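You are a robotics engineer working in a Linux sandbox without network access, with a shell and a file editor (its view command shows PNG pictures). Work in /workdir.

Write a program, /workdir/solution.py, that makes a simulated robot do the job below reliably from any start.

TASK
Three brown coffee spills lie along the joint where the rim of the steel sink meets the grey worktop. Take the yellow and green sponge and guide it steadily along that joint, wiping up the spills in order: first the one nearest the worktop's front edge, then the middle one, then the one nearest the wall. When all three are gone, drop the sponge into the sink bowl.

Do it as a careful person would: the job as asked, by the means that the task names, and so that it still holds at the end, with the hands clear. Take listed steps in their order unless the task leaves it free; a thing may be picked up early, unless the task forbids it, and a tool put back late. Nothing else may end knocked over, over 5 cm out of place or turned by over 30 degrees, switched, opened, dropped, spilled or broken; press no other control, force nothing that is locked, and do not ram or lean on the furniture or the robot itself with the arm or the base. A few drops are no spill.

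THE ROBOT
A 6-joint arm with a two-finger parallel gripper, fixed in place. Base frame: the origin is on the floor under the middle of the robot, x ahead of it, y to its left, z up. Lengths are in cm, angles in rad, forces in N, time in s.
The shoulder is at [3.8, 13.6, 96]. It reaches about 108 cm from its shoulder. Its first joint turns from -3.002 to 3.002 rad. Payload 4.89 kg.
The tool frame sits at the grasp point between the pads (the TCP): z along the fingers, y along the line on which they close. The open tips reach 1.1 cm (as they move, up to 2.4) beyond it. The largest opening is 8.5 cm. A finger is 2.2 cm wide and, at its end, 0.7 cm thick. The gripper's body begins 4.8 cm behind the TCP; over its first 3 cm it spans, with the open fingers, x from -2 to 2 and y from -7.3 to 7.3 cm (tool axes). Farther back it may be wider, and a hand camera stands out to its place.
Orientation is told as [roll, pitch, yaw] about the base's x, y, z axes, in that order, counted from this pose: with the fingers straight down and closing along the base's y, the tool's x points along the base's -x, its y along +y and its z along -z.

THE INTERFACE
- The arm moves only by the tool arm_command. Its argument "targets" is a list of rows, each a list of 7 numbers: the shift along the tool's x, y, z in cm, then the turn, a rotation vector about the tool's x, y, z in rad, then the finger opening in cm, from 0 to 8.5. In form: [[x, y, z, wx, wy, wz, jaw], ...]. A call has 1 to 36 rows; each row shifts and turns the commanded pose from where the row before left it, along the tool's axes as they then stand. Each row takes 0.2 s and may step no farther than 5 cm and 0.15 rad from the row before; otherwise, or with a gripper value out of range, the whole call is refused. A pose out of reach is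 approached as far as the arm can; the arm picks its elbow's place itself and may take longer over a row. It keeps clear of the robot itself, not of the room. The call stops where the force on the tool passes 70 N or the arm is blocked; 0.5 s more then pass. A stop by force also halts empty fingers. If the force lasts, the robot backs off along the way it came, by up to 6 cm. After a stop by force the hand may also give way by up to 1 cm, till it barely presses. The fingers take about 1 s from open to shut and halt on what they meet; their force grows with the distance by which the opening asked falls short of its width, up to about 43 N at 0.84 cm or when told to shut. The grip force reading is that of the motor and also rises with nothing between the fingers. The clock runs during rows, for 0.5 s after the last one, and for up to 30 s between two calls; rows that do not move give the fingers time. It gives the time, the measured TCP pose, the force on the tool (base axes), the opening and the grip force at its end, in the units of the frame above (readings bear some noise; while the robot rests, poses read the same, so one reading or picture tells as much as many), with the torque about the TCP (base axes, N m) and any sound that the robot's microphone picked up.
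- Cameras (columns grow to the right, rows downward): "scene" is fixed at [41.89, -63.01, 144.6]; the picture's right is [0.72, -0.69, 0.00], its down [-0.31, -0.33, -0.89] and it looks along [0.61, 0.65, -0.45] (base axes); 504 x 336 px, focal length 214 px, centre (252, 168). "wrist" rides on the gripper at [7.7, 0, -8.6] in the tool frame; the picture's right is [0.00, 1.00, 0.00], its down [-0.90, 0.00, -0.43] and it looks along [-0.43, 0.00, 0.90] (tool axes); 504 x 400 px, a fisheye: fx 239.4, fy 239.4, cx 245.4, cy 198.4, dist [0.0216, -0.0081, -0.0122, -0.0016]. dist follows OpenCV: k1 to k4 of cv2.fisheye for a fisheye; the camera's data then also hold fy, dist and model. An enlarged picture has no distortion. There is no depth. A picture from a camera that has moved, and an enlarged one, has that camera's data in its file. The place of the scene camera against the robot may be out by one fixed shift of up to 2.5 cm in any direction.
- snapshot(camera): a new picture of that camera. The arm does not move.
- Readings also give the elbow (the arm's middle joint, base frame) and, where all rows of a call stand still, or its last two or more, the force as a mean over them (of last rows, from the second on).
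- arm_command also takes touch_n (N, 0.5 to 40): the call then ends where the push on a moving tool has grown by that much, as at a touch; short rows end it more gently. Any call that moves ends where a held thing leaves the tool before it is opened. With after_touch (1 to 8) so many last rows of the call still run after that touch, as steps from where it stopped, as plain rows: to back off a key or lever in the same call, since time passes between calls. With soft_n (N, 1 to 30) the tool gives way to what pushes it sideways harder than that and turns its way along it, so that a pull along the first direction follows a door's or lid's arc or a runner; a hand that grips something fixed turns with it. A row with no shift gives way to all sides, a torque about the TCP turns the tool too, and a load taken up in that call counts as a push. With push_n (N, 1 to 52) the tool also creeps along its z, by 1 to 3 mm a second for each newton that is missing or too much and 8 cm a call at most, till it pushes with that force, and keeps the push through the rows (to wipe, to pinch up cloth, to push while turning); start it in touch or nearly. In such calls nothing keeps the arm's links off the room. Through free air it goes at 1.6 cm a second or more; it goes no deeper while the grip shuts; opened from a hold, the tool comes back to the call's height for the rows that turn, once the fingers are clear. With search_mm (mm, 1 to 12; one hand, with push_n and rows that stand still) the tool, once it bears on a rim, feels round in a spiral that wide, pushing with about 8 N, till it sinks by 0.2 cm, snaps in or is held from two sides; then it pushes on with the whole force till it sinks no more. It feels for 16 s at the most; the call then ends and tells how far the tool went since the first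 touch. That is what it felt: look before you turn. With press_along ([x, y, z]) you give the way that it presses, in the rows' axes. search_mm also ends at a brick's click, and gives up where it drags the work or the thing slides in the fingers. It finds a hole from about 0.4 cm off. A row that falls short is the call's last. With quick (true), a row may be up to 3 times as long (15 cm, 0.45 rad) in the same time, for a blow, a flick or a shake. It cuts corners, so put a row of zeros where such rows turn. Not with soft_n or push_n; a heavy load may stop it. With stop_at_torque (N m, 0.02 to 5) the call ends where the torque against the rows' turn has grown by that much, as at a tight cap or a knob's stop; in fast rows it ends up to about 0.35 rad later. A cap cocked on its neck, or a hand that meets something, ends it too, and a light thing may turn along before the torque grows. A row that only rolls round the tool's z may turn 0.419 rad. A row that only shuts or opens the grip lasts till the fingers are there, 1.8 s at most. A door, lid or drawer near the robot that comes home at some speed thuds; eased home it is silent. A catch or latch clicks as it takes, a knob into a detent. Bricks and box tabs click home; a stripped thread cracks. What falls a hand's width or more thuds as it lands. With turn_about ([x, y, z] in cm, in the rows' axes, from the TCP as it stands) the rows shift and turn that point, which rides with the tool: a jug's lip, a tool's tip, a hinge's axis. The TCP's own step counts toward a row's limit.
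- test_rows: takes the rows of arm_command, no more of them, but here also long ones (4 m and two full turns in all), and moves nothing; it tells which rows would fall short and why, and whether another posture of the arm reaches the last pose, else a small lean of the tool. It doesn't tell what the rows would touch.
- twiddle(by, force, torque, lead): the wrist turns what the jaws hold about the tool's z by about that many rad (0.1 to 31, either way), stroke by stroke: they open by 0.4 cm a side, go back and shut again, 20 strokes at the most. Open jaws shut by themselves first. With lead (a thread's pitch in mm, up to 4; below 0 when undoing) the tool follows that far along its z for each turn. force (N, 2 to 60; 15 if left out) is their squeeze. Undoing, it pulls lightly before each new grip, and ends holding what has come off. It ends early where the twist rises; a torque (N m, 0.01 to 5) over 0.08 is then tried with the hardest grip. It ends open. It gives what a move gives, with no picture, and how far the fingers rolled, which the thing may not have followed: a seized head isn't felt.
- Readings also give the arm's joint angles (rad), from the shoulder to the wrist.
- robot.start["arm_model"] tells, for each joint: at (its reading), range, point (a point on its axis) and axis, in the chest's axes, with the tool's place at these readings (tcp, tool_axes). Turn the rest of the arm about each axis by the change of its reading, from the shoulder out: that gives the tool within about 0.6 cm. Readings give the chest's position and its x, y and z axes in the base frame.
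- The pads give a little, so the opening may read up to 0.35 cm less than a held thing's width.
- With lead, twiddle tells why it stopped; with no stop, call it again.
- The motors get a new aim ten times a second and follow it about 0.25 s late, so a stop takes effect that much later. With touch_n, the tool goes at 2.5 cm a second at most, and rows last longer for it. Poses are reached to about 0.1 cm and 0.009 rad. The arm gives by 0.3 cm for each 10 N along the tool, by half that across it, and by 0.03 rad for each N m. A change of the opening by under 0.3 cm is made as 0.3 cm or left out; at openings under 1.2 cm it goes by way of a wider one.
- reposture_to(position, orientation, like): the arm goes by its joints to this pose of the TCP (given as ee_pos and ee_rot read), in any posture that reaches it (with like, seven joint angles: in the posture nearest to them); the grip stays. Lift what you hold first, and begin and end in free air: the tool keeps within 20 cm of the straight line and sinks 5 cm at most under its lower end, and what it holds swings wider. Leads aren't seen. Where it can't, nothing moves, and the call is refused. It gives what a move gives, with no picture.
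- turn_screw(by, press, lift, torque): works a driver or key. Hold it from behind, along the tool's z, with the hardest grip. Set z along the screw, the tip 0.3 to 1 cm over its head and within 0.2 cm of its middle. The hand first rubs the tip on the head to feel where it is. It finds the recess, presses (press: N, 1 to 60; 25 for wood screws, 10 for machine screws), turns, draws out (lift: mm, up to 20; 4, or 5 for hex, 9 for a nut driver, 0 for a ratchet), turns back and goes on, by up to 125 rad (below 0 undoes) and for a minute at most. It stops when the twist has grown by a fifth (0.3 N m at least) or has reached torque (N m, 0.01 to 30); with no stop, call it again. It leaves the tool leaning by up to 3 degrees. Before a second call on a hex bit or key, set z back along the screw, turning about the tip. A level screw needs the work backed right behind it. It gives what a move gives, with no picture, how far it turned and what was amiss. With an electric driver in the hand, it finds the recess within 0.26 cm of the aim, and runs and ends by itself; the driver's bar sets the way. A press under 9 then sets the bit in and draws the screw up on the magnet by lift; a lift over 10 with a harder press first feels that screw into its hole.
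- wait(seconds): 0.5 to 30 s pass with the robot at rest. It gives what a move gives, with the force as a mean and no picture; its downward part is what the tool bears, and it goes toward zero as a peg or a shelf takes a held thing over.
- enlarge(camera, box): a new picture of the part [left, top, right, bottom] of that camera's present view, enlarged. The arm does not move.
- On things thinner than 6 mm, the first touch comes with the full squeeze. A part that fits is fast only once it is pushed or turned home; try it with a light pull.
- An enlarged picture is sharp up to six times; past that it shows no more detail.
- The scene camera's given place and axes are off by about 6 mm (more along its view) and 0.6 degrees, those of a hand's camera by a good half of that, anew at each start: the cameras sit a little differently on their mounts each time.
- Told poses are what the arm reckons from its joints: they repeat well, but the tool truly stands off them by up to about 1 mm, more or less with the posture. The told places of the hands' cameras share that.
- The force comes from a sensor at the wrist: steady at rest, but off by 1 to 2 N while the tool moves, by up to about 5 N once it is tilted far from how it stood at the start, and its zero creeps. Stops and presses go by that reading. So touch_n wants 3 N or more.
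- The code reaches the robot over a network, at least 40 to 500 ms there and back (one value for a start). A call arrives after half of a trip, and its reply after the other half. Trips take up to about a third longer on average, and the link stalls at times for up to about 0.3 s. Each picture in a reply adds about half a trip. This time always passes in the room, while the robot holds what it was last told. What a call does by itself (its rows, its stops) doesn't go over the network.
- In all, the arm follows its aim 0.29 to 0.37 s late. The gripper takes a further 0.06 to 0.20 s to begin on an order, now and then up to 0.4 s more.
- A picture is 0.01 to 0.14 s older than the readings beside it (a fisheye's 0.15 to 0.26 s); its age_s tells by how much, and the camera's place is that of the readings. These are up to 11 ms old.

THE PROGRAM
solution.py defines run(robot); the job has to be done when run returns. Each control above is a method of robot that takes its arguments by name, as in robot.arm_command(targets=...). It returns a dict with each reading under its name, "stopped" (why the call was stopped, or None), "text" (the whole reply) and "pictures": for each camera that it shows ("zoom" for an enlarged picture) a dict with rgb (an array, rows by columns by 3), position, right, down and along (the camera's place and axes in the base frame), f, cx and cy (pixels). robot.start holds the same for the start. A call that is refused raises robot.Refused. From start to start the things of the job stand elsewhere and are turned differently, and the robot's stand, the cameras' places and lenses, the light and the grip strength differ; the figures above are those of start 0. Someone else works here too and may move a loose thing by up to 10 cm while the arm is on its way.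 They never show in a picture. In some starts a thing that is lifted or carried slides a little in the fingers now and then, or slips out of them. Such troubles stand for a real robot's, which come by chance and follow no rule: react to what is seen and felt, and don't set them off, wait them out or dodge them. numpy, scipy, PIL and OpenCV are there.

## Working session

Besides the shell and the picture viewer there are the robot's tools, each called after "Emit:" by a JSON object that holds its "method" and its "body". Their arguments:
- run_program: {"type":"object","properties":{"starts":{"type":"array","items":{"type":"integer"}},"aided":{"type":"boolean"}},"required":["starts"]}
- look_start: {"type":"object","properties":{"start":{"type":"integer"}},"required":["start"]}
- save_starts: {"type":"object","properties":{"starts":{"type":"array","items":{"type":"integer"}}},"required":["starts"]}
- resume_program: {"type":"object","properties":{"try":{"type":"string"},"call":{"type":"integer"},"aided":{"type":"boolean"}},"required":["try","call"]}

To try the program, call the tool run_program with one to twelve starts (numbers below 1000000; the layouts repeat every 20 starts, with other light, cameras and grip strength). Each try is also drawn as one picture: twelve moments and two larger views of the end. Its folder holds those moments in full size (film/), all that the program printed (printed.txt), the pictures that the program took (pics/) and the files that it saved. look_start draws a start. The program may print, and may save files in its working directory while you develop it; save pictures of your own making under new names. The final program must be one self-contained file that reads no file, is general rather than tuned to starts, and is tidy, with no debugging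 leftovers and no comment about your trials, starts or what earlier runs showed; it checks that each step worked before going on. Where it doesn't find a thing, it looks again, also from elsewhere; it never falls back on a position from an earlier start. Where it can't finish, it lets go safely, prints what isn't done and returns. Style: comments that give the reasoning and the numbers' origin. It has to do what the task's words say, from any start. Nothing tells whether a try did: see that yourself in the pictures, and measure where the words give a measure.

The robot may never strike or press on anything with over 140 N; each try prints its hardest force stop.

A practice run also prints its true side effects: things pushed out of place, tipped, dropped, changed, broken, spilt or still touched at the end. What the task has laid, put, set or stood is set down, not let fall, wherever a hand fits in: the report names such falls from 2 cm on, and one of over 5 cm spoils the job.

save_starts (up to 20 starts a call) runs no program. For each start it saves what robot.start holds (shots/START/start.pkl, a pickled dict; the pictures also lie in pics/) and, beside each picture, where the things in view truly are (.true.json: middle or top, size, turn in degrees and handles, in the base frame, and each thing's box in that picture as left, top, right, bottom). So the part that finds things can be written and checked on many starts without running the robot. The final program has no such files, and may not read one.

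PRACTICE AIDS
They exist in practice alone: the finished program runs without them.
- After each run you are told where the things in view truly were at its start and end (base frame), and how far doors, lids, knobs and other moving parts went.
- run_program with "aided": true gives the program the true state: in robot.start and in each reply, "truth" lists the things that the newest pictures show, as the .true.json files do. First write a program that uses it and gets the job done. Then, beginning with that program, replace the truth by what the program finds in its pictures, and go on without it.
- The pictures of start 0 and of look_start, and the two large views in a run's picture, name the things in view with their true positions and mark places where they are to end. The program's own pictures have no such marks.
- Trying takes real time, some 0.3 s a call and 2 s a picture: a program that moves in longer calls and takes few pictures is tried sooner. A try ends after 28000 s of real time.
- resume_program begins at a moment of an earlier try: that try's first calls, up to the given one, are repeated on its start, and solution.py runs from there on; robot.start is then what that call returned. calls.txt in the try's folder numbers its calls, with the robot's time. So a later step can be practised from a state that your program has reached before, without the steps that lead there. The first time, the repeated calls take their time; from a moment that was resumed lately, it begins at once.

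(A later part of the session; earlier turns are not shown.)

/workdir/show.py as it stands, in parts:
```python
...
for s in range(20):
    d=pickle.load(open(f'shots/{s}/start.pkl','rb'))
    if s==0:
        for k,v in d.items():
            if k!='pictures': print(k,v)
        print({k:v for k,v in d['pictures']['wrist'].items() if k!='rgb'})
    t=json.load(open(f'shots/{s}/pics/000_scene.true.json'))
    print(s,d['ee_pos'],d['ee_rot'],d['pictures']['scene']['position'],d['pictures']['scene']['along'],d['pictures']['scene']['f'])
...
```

View /workdir/pics/m_scene0.png

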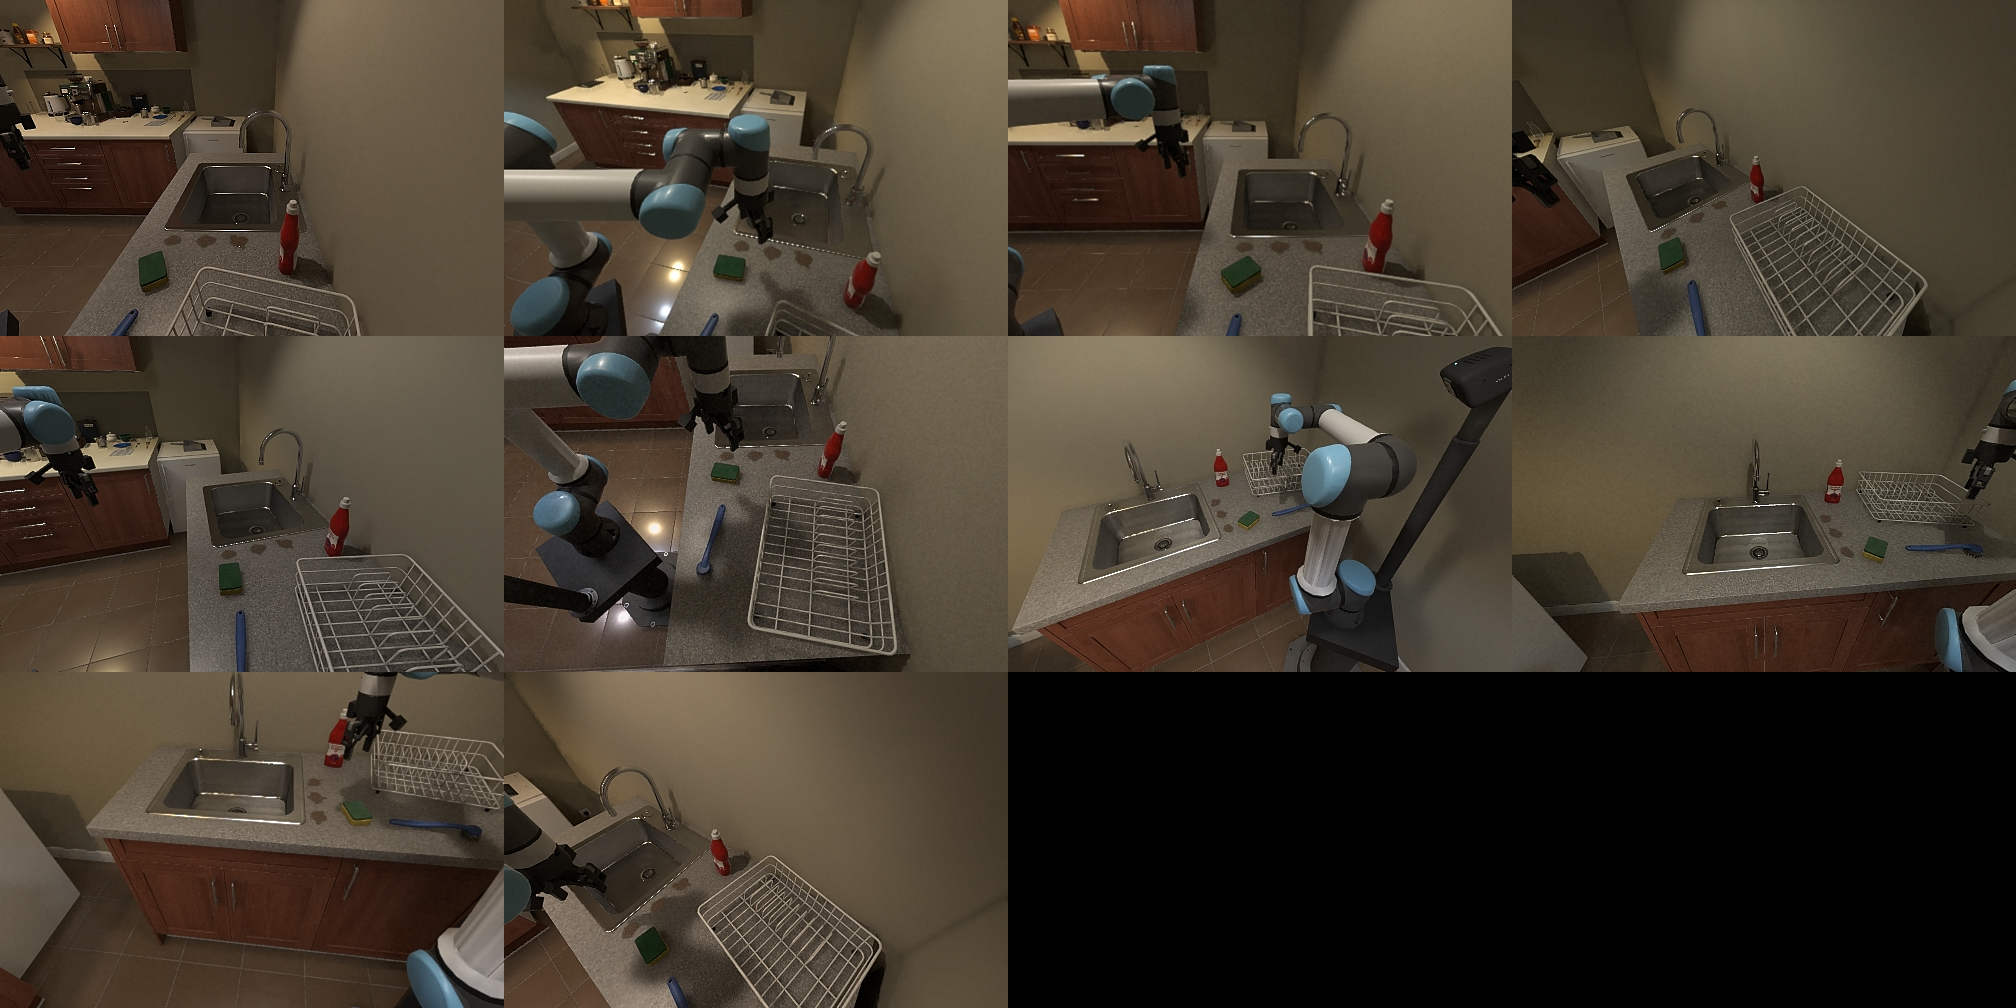

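View /workdir/pics/m_scene1.png

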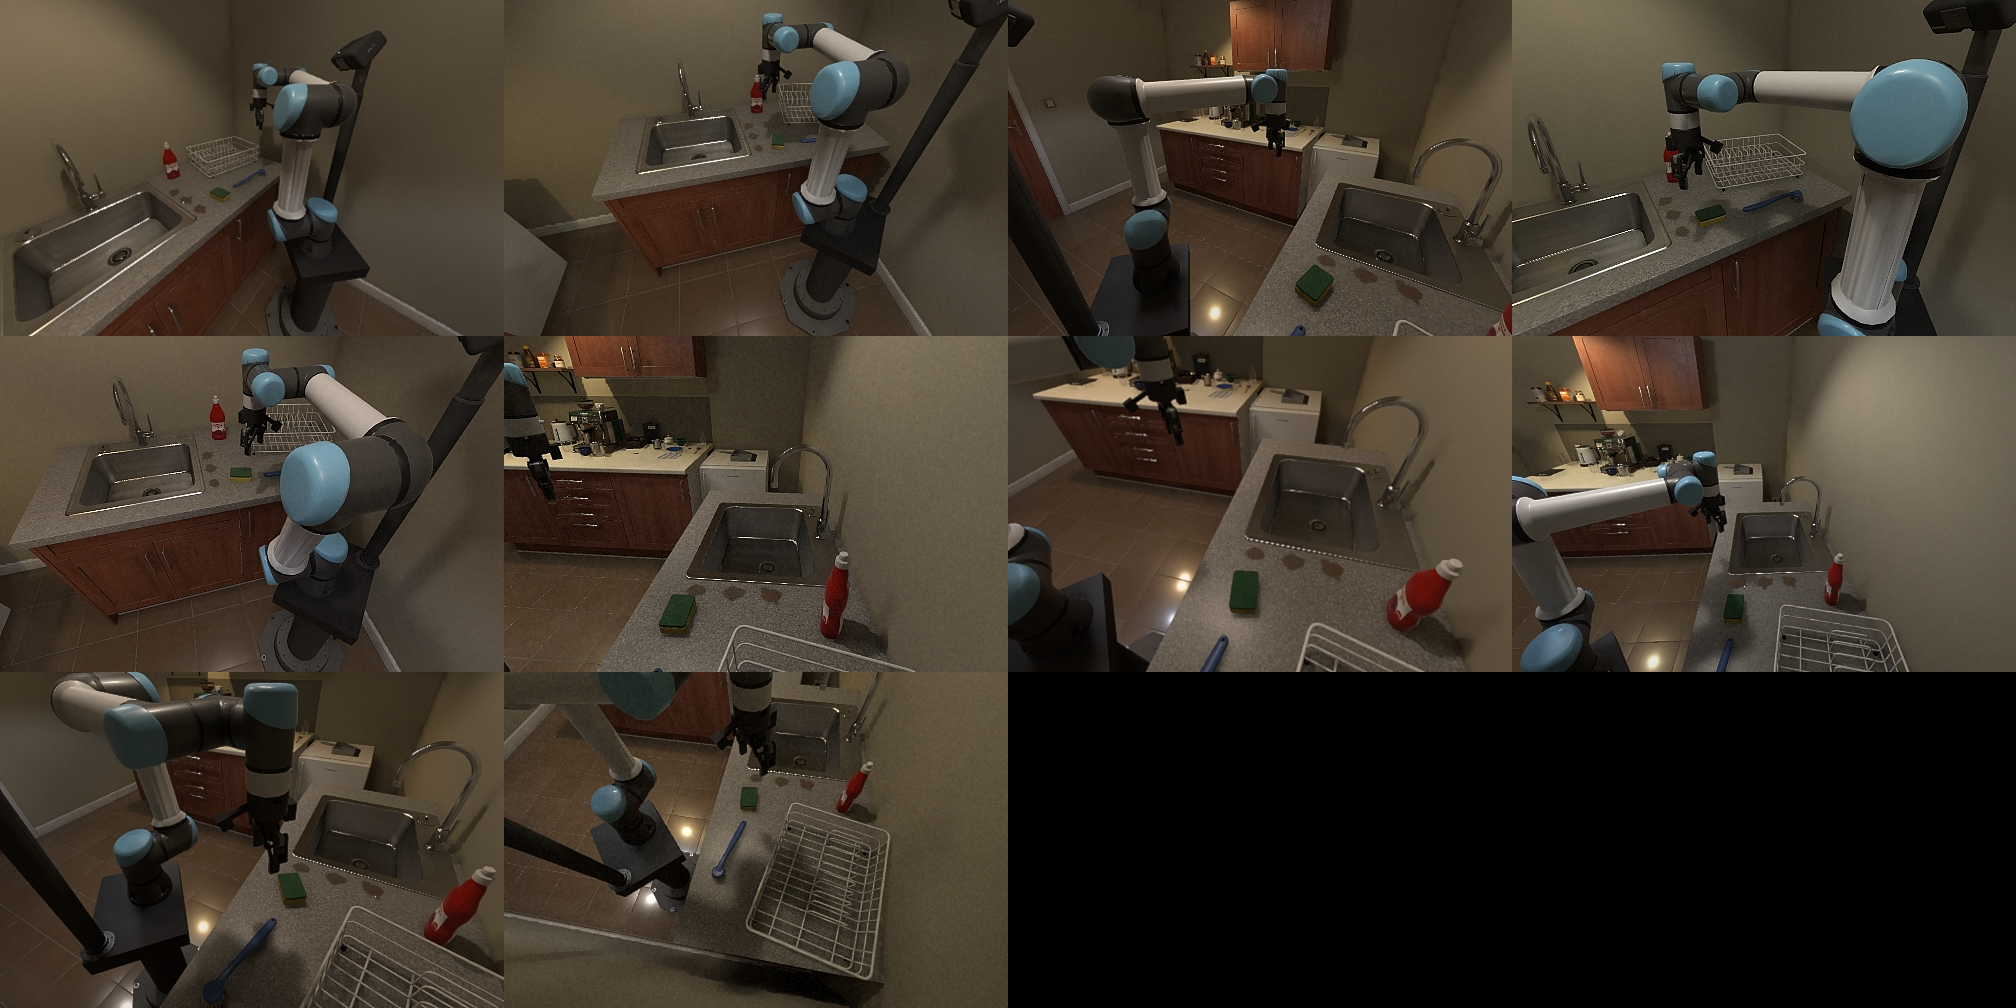

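View /workdir/pics/m_wrist0.png

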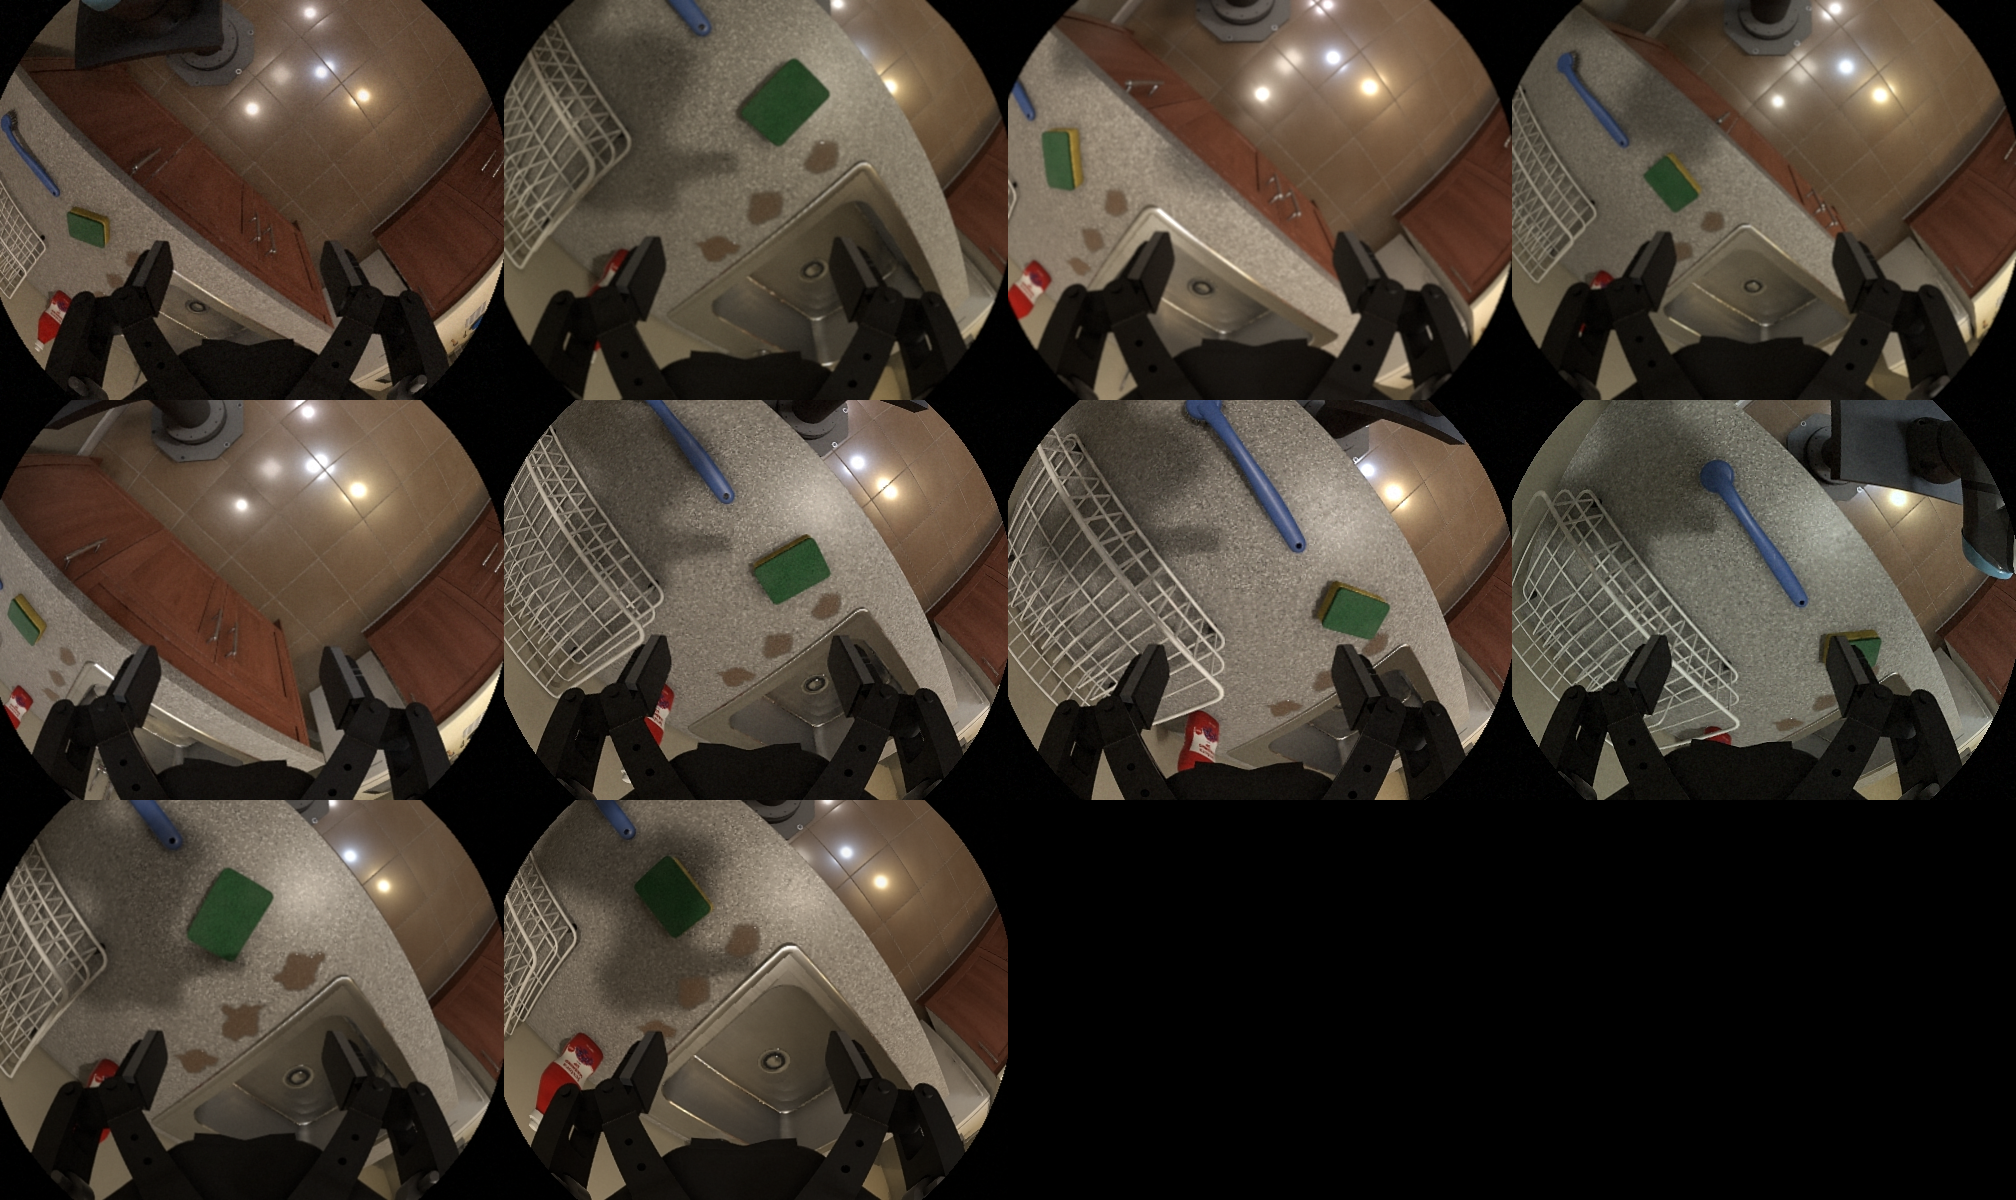

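```bash
cd /workdir; cat > geo.py <<'E'
import pickle,json,numpy as np,cv2
from PIL import Image
def project(pic,P):
    d=P-np.asarray(pic['position'],float)
    x=d@np.asarray(pic['right']);y=d@np.asarray(pic['down']);z=d@np.asarray(pic['along'])
    if pic.get('model')=='fisheye':
        r=np.hypot(x,y)+1e-9;th=np.arctan2(r,z);k=pic['dist']
        td=th*(1+k[0]*th**2+k[1]*th**4+k[2]*th**6+k[3]*th**8)
        u=pic['cx']+pic['f']*td*x/r;v=pic['cy']+pic['fy']*td*y/r
        ok=th<1.15
    else:
        zz=np.maximum(z,1e-6);u=pic['cx']+pic['f']*x/zz;v=pic['cy']+pic['f']*y/zz;ok=z>1
    return u,v,ok
U=np.array([1,1,0])/2**.5;V=np.array([1,-1,0])/2**.5
def rect(pic,c,z,ur,vr,s=10):
    # columns: -u, rows: -v (wall at top)
    uu=np.arange(ur[1],ur[0],-1/s);vv=np.arange(vr[1],vr[0],-1/s)
    P=np.array([c[0],c[1],z])+uu[None,:,None]*U+vv[:,None,None]*V
    u,v,ok=project(pic,P)
    im=cv2.remap(pic['rgb'],u.astype('f4'),v.astype('f4'),cv2.INTER_CUBIC)
    im[~ok]=0
    return im
def load(p):
    d=json.load(open(p+'.json'));d['rgb']=np.array(Image.open(p+'.png').convert('RGB'));return d
E
cat > r1.py <<'E'
from geo import *
ims=[]
for s in [1,5,8,9,11,13,14,19]:
    d=pickle.load(open(f'shots/{s}/start.pkl','rb'))
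    t=json.load(open(f'shots/{s}/pics/000_scene.true.json'))
    c=[x for x in t['things'] if x['name']=='sink bowl'][0]['centre']
    im=rect(d['pictures']['wrist'],c,91,(-60,-10),(-35,35),10)
    for u in range(-60,-10,10):
        cv2.line(im,((-10-u)*10,0),((-10-u)*10,12),(255,255,0),1)
    for v in range(-30,35,10):
        cv2.line(im,(0,(35-v)*10),(12,(35-v)*10),(255,255,0),1);cv2.putText(im,str(v),(14,(35-v)*10+4),0,.4,(255,255,0))
    ims.append(im)
Image.fromarray(np.vstack([np.hstack(ims[:4]),np.hstack(ims[4:])])).save('pics/r1.png')
for s in range(20):
    t=json.load(open(f'shots/{s}/pics/000_scene.true.json'))
    c=np.array([x for x in t['things'] if x['name']=='sink bowl'][0]['centre'])
    o=[]
    for x in t['things']:
        d=np.array(x['centre'])-c
        o.append((x['name'][:6],round(d@U,1),round(d@V,1)))
        if 'corners' in x:
            k=np.array(x['corners']);e=[k[1]-k[0],k[2]-k[1]];e.sort(key=lambda a:-np.hypot(*a[:2]))
            o.append((np.round([np.hypot(*a[:2]) for a in e],1).tolist(),round(np.degrees(np.arctan2(e[0][1],e[0][0]))%180)))
    print(s,round(c@U,1),round(c@V,1),[tuple(float(b) if isinstance(b,np.floating) else b for b in a) for a in o])
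E
python r1.py
```

```text
0 68.2 64.5 [('sponge', -43.6, -18.2), ([9.0, 6.0], 74), ('sink b', 0.0, 0.0)]
1 68.2 64.5 [('sponge', -40.4, -18.7), ([9.0, 6.0], 138), ('sink b', 0.0, 0.0), ('washin', -39.8, 19.3), ('dish b', -65.8, -20.7), ('dish r', -73.8, 9.3)]
2 63.1 74.5 [('sponge', -42.9, -17.9), ([9.0, 6.0], 172), ('sink b', 0.0, 0.0)]
3 68.2 74.4 [('sponge', -42.1, -19.2), ([8.9, 6.0], 35), ('sink b', 0.0, 0.0)]
4 68.1 74.5 [('sponge', -42.9, -19.0), ([8.9, 6.0], 38), ('sink b', 0.0, 0.0)]
5 63.2 69.4 [('sponge', -40.8, -17.6), ([8.9, 6.0], 122), ('sink b', 0.0, 0.0), ('dish b', -65.9, -20.6), ('washin', -39.9, 19.4), ('dish r', -73.9, 9.4)]
6 63.2 69.4 [('sponge', -41.3, -18.1), ([8.9, 6.0], 72), ('sink b', 0.0, 0.0), ('dish b', -65.9, -20.6), ('dish r', -73.9, 9.4), ('washin', -39.9, 19.4)]
7 58.2 64.4 [('sponge', -40.9, -18.7), ([8.9, 5.9], 93), ('sink b', 0.0, 0.0), ('dish b', -65.8, -20.6), ('dish r', -73.9, 9.4)]
8 68.2 69.4 [('sponge', -43.1, -16.5), ([9.0, 6.0], 149), ('sink b', 0.0, 0.0), ('washin', -39.8, 19.3), ('dish b', -65.8, -20.6)]
9 63.1 64.4 [('sponge', -42.2, -15.8), ([9.0, 6.0], 35), ('sink b', 0.0, 0.0), ('washin', -39.7, 19.4), ('dish b', -65.8, -20.6)]
10 58.1 69.4 [('sponge', -43.3, -18.5), ([9.1, 6.0], 138), ('sink b', 0.0, 0.0), ('dish b', -65.8, -20.6), ('dish r', -73.8, 9.4)]
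11 58.1 64.5 [('sponge', -41.9, -16.8), ([9.0, 6.0], 113), ('sink b', 0.0, 0.0), ('washin', -39.8, 19.3), ('dish b', -65.8, -20.7)]
12 58.2 74.5 [('sponge', -42.4, -18.5), ([8.9, 6.0], 27), ('sink b', 0.0, 0.0)]
13 68.2 69.4 [('sponge', -41.6, -16.5), ([8.9, 6.0], 41), ('sink b', 0.0, 0.0), ('dish b', -65.8, -20.6), ('washin', -39.8, 19.3)]
14 63.2 69.4 [('sponge', -43.5, -16.6), ([9.0, 6.0], 29), ('sink b', 0.0, 0.0), ('dish b', -65.9, -20.6)]
15 68.2 69.4 [('sponge', -40.4, -18.8), ([9.0, 5.9], 46), ('sink b', 0.0, 0.0)]
16 63.1 69.5 [('sponge', -43.2, -16.9), ([9.0, 6.0], 56), ('sink b', 0.0, 0.0)]
17 63.1 69.5 [('sponge', -43.6, -17.9), ([9.0, 6.0], 41), ('sink b', 0.0, 0.0)]
18 58.1 69.4 [('sponge', -42.4, -17.3), ([9.0, 5.9], 78), ('sink b', 0.0, 0.0), ('dish b', -65.8, -20.6), ('dish r', -73.8, 9.4)]
19 63.2 69.4 [('sponge', -43.5, -18.2), ([8.9, 6.0], 51), ('sink b', 0.0, 0.0), ('dish b', -65.9, -20.6), ('dish r', -73.9, 9.4), ('washin', -39.9, 19.4)]
```

View /workdir/pics/r1.png

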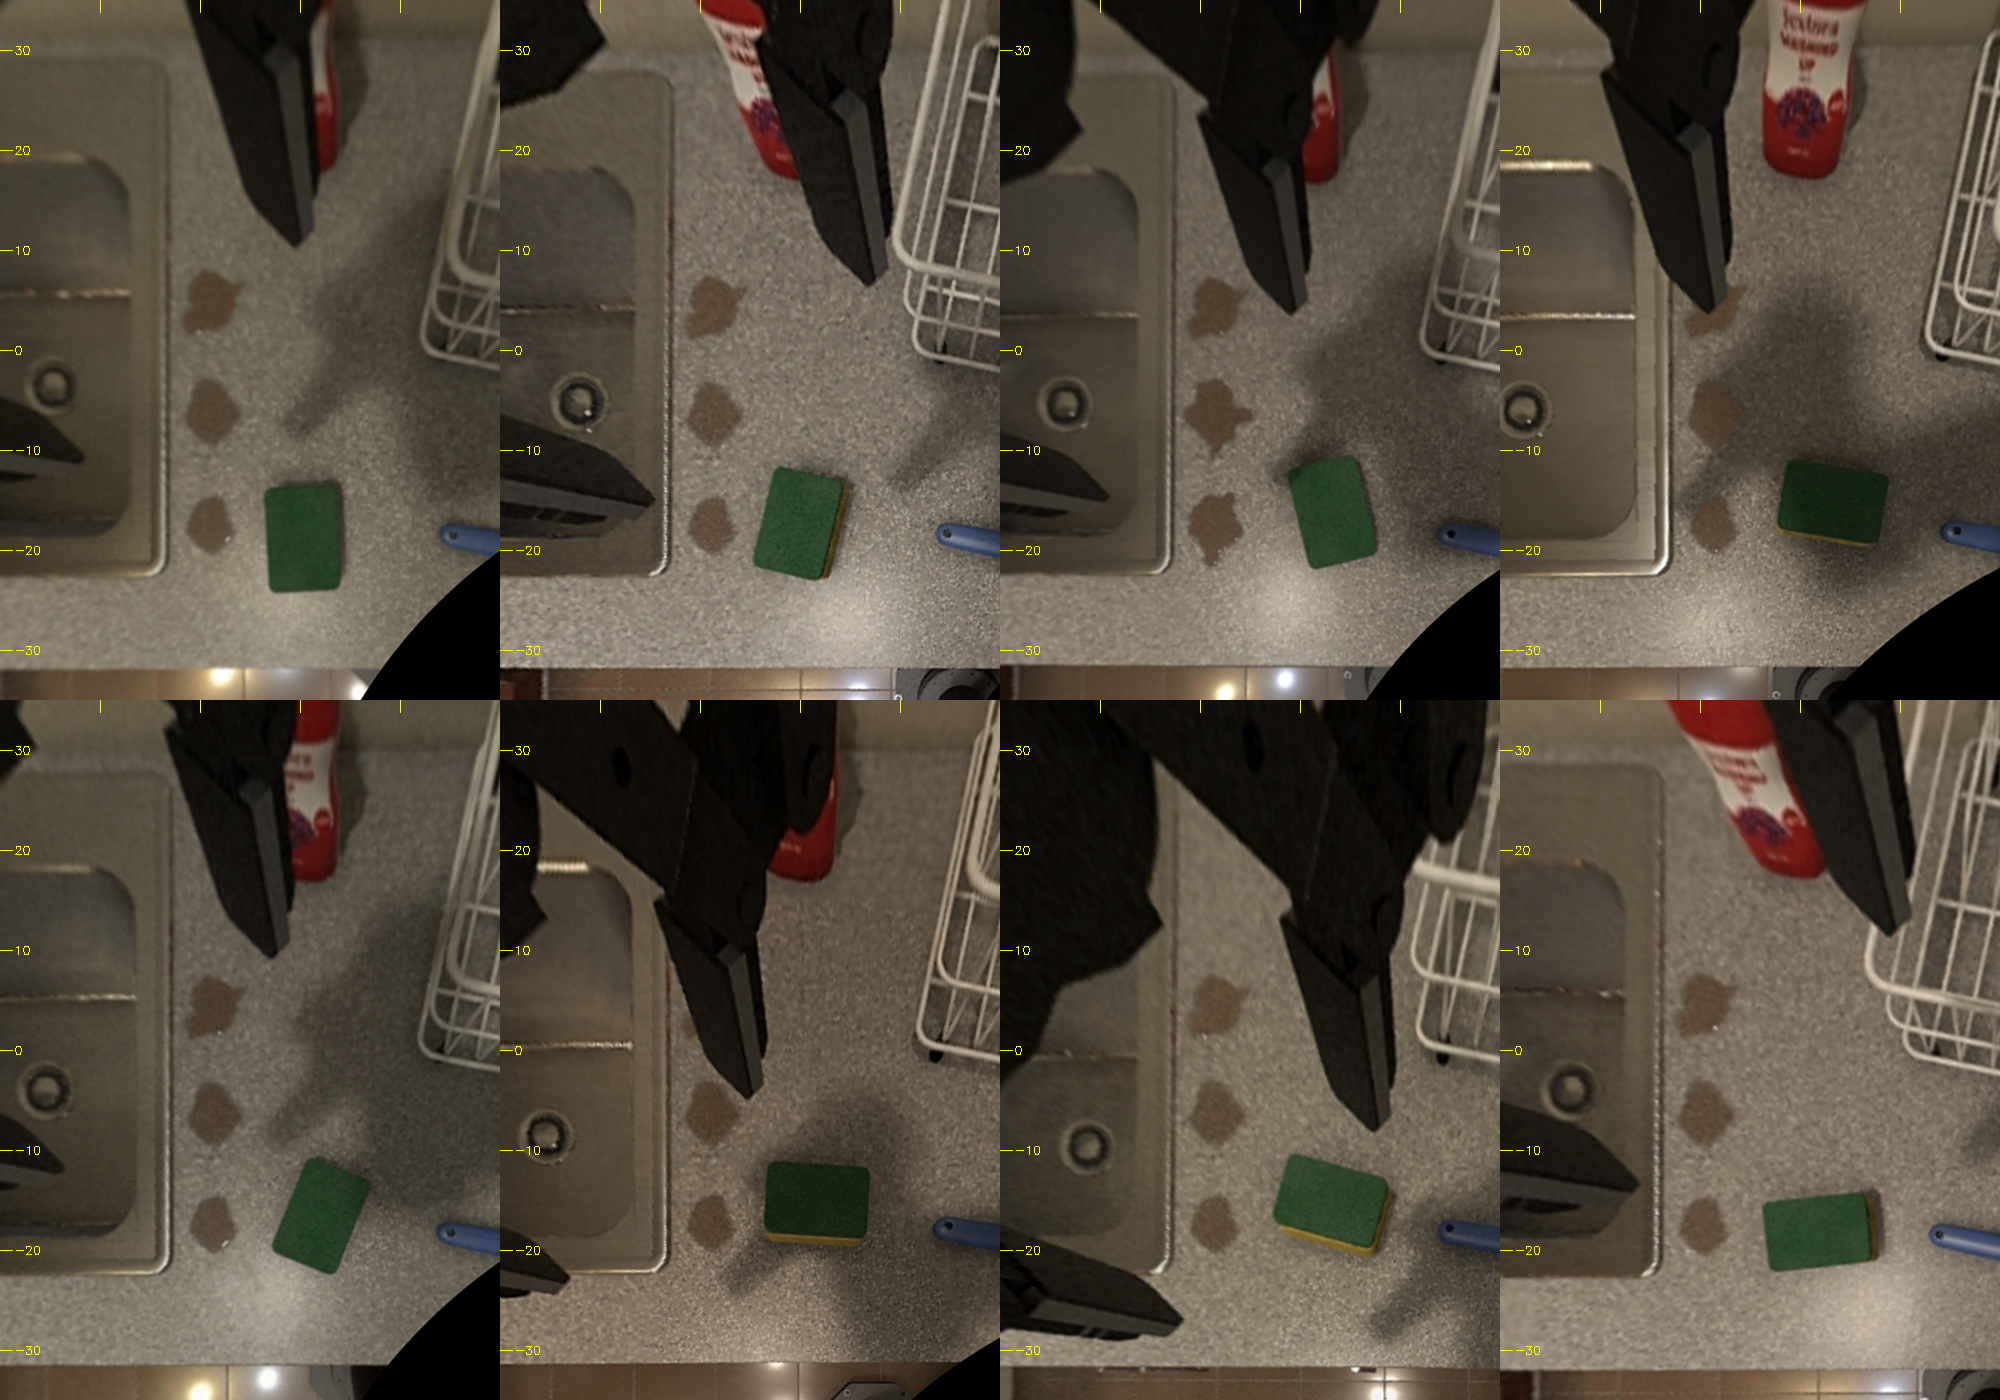

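```bash
cd /workdir; cat > lib_exp.py <<'E'
import numpy as np
from scipy.spatial.transform import Rotation as Rot
R0=np.diag([-1.,1,-1])
U=np.array([1,1,0])/2**.5;V=np.array([1,-1,0])/2**.5;Z=np.array([0,0,1.])
def ori(yaw,tilt=0):
    return Rot.from_euler('z',yaw).as_matrix()@Rot.from_euler('y',tilt).as_matrix()@R0
class Arm:
    def __init__(s,robot):
        s.r=robot;s.last=robot.start;s.jaw=8.5
    @property
    def p(s): return np.array(s.last['ee_pos'])
    @property
    def R(s): return Rot.from_euler('xyz',s.last['ee_rot']).as_matrix()@R0
    def rows(s,p,R,step,rs=0.13):
        p0,Ra=s.p,s.R
        w=Rot.from_matrix(Ra.T@R).as_rotvec()
        n=max(1,int(np.ceil(max(np.linalg.norm(p-p0)/step,np.linalg.norm(w)/rs))))
        out=[]
        for i in range(n):
            Ri=Ra@Rot.from_rotvec(w*i/n).as_matrix()
            out.append([*map(float,Ri.T@(p-p0)/n),*map(float,w/n),s.jaw])
        return out
    def send(s,rows,**k):
        for i in range(0,len(rows),36):
            s.last=s.r.arm_command(targets=rows[i:i+36],**k)
            l=s.last
            print('t',l['t'],'p',l['ee_pos'],'r',l['ee_rot'],'F',l['ft_force'],'T',l['ft_torque'],'gap',l['finger_gap'],'gf',l['gripper_force'],'stop',l['stopped'],list(l.get('pictures',{})))
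            if l['stopped']:break
        return s.last
    def go(s,p,R=None,step=4,**k):
        return s.send(s.rows(np.array(p,float),s.R if R is None else R,step),**k)
    def grip(s,j):
        s.jaw=j;return s.send([[0,0,0,0,0,0,j]]*3)
E
cat lib_exp.py > solution.py; cat >> solution.py <<'E'
def th(l,n):
    return [x for x in l['truth'] if x['name']==n][0]
def run(robot):
    a=Arm(robot)
    print(robot.start['truth'])
    c=np.array(th(robot.start,'sink bowl')['centre']);c[2]=91
    sp=th(robot.start,'sponge')
    W=lambda u,v,z:c+u*U+v*V+z*Z
    a.go([*a.p[:2],122])
    a.go(W(-33,-8,31),ori(-np.pi/4))
    print(a.last['text'])
    r=robot.snapshot(camera='wrist');print(r['text'],r['truth'])
    a.go(W(-30,5,31),ori(-np.pi/4,0.3))
    r=robot.snapshot(camera='wrist')
    sp=th(r,'sponge')
    k=np.array(sp['corners']);e=[k[1]-k[0],k[2]-k[1]];e.sort(key=lambda a:-np.hypot(*a[:2]))
    yaw=np.arctan2(e[0][1],e[0][0]);yaw=(yaw+np.pi/4+np.pi/2)%np.pi-np.pi/2-np.pi/4
    s=np.array(sp['centre'])
    a.go([*s[:2],104],ori(yaw));robot.snapshot(camera='wrist')
    a.go([*s[:2],94.1],ori(yaw),step=2,touch_n=6);robot.snapshot(camera='wrist')
    for j in (6.5,6,5.5,5,4.5):
        a.grip(j)
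    r=robot.snapshot(camera='wrist');print(r['truth'])
    a.go([*s[:2],98],step=2)
    r=robot.snapshot(camera='wrist');print(r['truth'])
    robot.enlarge(camera='scene',box=[120,210,270,310])
    a.go(W(-31.2,-25,7),ori(-np.pi/4))
    r=robot.snapshot(camera='wrist');print(r['truth'])
    a.go(W(-31.2,-25,2),step=.4,touch_n=3)
    print(a.last['text'])
    a.send([[0,0,0,0,0,0,a.jaw]]*8,push_n=8)
    print(a.last['text'])
    r=robot.snapshot(camera='wrist');print(r['truth'])
    for i in range(4):
        a.send([[-.6,0,0,0,0,0,a.jaw]]*15,push_n=8)
        r=robot.snapshot(camera='wrist');print(r['truth'])
        robot.enlarge(camera='scene',box=[130,200,280,300])
    a.go(a.p+6*Z)
    a.go(W(-31,-5,15))
    r=robot.snapshot(camera='wrist');print(r['truth'])
    a.go(W(-8,-4,10))
    r=robot.snapshot(camera='wrist');print(r['truth'])
    a.go(W(-8,-4,-8),step=2,touch_n=6)
    r=robot.snapshot(camera='wrist');print(r['truth'])
    a.grip(8.5)
    print(a.last['text'])
    a.go(W(-8,-4,15))
    r=robot.snapshot(camera='wrist');print(r['truth'])
E
```

```text
(no output)
```

Emit:
{"method": "run_program", "body": {"starts": [0], "aided": true}}

```text
start 0: the program ran to its end; ended at 83 s after 45 calls; force stops 0; side effects: none; picture: runs/002_start0/film.png
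truly, at the start (base frame, cm): sponge middle [50.1, -15.3, 92.6]; sink bowl middle [93.8, 2.6, 75.2], turned -135.0 degrees
truly, at the end (base frame, cm): sponge middle [83.8, 0.9, 75.6]; sink bowl middle [93.8, 2.6, 75.2], turned -135.0 degrees; tap spout middle [104.8, -8.4, 118.2], turned to 0.0 degrees (shut 0.0, open 60.0); tap lever middle [106.0, -18.1, 98.2], turned to 0.0 degrees (shut 0.0, open 40.0); washing-up liquid middle [79.3, -39.2, 102.2], turned -147.0 degrees; plug middle [123.3, 0.0, 92.6], turned -135.0 degrees
truly, parts that move: tap spout turns from 0 (shut) to 60 (open) degrees: 0 at the start, 0 to 0 on the way, 0 at the end; tap lever turns from 0 (shut) to 40 (open) degrees: 0 at the start, 0 to 0 on the way, 0 at the end
.2], 'size': [46.8, 38.1, 31.6], 'yaw': -135.0, 'tilt': 0, 'foot_top_z': [59.4, 91.0]}, {'name': 'tap lever', 'centre': [106.0, -18.1, 98.2], 'handles': [[105.7, -18.5, 104.8]], 'moves': 'turns', 'axis': [-0.71, -0.71, 0.0], 'pivot': [107.0, -17.2, 96.2], 'now': 0.0, 'shut_open': [0.0, 40.0]}, {'name': 'plug', 'centre': [123.3, 0.0, 92.6], 'size': [6.8, 6.8, 2.7], 'yaw': -135.0, 'tilt': 0, 'foot_top_z': [91.2, 93.9], 'handles': [[123.3, 0.0, 93.5]]}, {'name': 'tap spout', 'centre': [104.8, -8.4, 118.2], 'handles': [[96.8, -0.5, 114.6]], 'moves': 'turns', 'axis': [0.0, 0.0, 1.0], 'pivot': [110.3, -13.9, 100.2], 'now': 0.0, 'shut_open': [0.0, 60.0]}, {'name': 'washing-up liquid', 'centre': [79.3, -39.2, 102.2], 'size': [7.8, 5.0, 22.5], 'yaw': -147.0, 'tilt': 0, 'foot_top_z': [91.0, 113.5]}]
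t 80.3 p [85.19, -0.13, 82.96] r [-0.004, -0.003, -0.789] F [0.1, 0.0, 0.0] T [0.0, 0.03, 0.02] gap 8.52 gf 0.0 stop None []
t: 80.3
ee_pos: [85.19, -0.13, 82.96]
ee_rot: [-0.004, -0.003, -0.789]
ft_force: [0.1, 0.0, 0.0]
mean force: [0.17, -0.01, -0.02]
ft_torque: [0.0, 0.03, 0.02]
finger_gap: 8.52
gripper_force: 0.0
joint angles: [-0.171, 0.867, 0.0, 1.134, 2.002, 1.576, 0.62]
elbow: [38.1, -4.82, 123.49]
joints allow a turn about the tool's z of: [2.443, -3.665]
chest position: [0.03, 0.01, 95.99]
chest axes: [[1.0, 0.0, 0.0], [0.0, 1.0, 0.0], [0.0, 0.0, 1.0]]
t 82.5 p [85.39, -0.32, 106.0] r [-0.002, -0.005, -0.789] F [0.2, 0.5, -0.6] T [-0.07, 0.04, 0.0] gap 8.52 gf 0.0 stop None []
[{'name': 'sponge', 'centre': [83.8, 0.9, 75.6], 'corners': [[89.1, 0.0, 76.9], [82.6, 6.2, 74.3], [78.5, 1.9, 74.3], [84.9, -4.3, 75.7]], 'top_z': 77.2}, {'name': 'sink bowl', 'centre': [93.8, 2.6, 75.2], 'size': [46.8, 38.1, 31.6], 'yaw': -135.0, 'tilt': 0, 'foot_top_z': [59.4, 91.0]}, {'name': 'tap spout', 'centre': [104.8, -8.4, 118.2], 'handles': [[96.8, -0.5, 114.6]], 'moves': 'turns', 'axis': [0.0, 0.0, 1.0], 'pivot': [110.3, -13.9, 100.2], 'now': 0.0, 'shut_open': [0.0, 60.0]}, {'name': 'tap lever', 'centre': [106.0, -18.1, 98.2], 'handles': [[105.7, -18.5, 104.8]], 'moves': 'turns', 'axis': [-0.71, -0.71, 0.0], 'pivot': [107.0, -17.2, 96.2], 'now': 0.0, 'shut_open': [0.0, 40.0]}, {'name': 'washing-up liquid', 'centre': [79.3, -39.2, 102.2], 'size': [7.8, 5.0, 22.5], 'yaw': -147.0, 'tilt': 0, 'foot_top_z': [91.0, 113.5]}, {'name': 'plug', 'centre': [123.3, 0.0, 92.6], 'size': [6.8, 6.8, 2.7], 'yaw': -135.0, 'tilt': 0, 'foot_top_z': [91.2, 93.9], 'handles': [[123.3, 0.0, 93.5]]}]
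```

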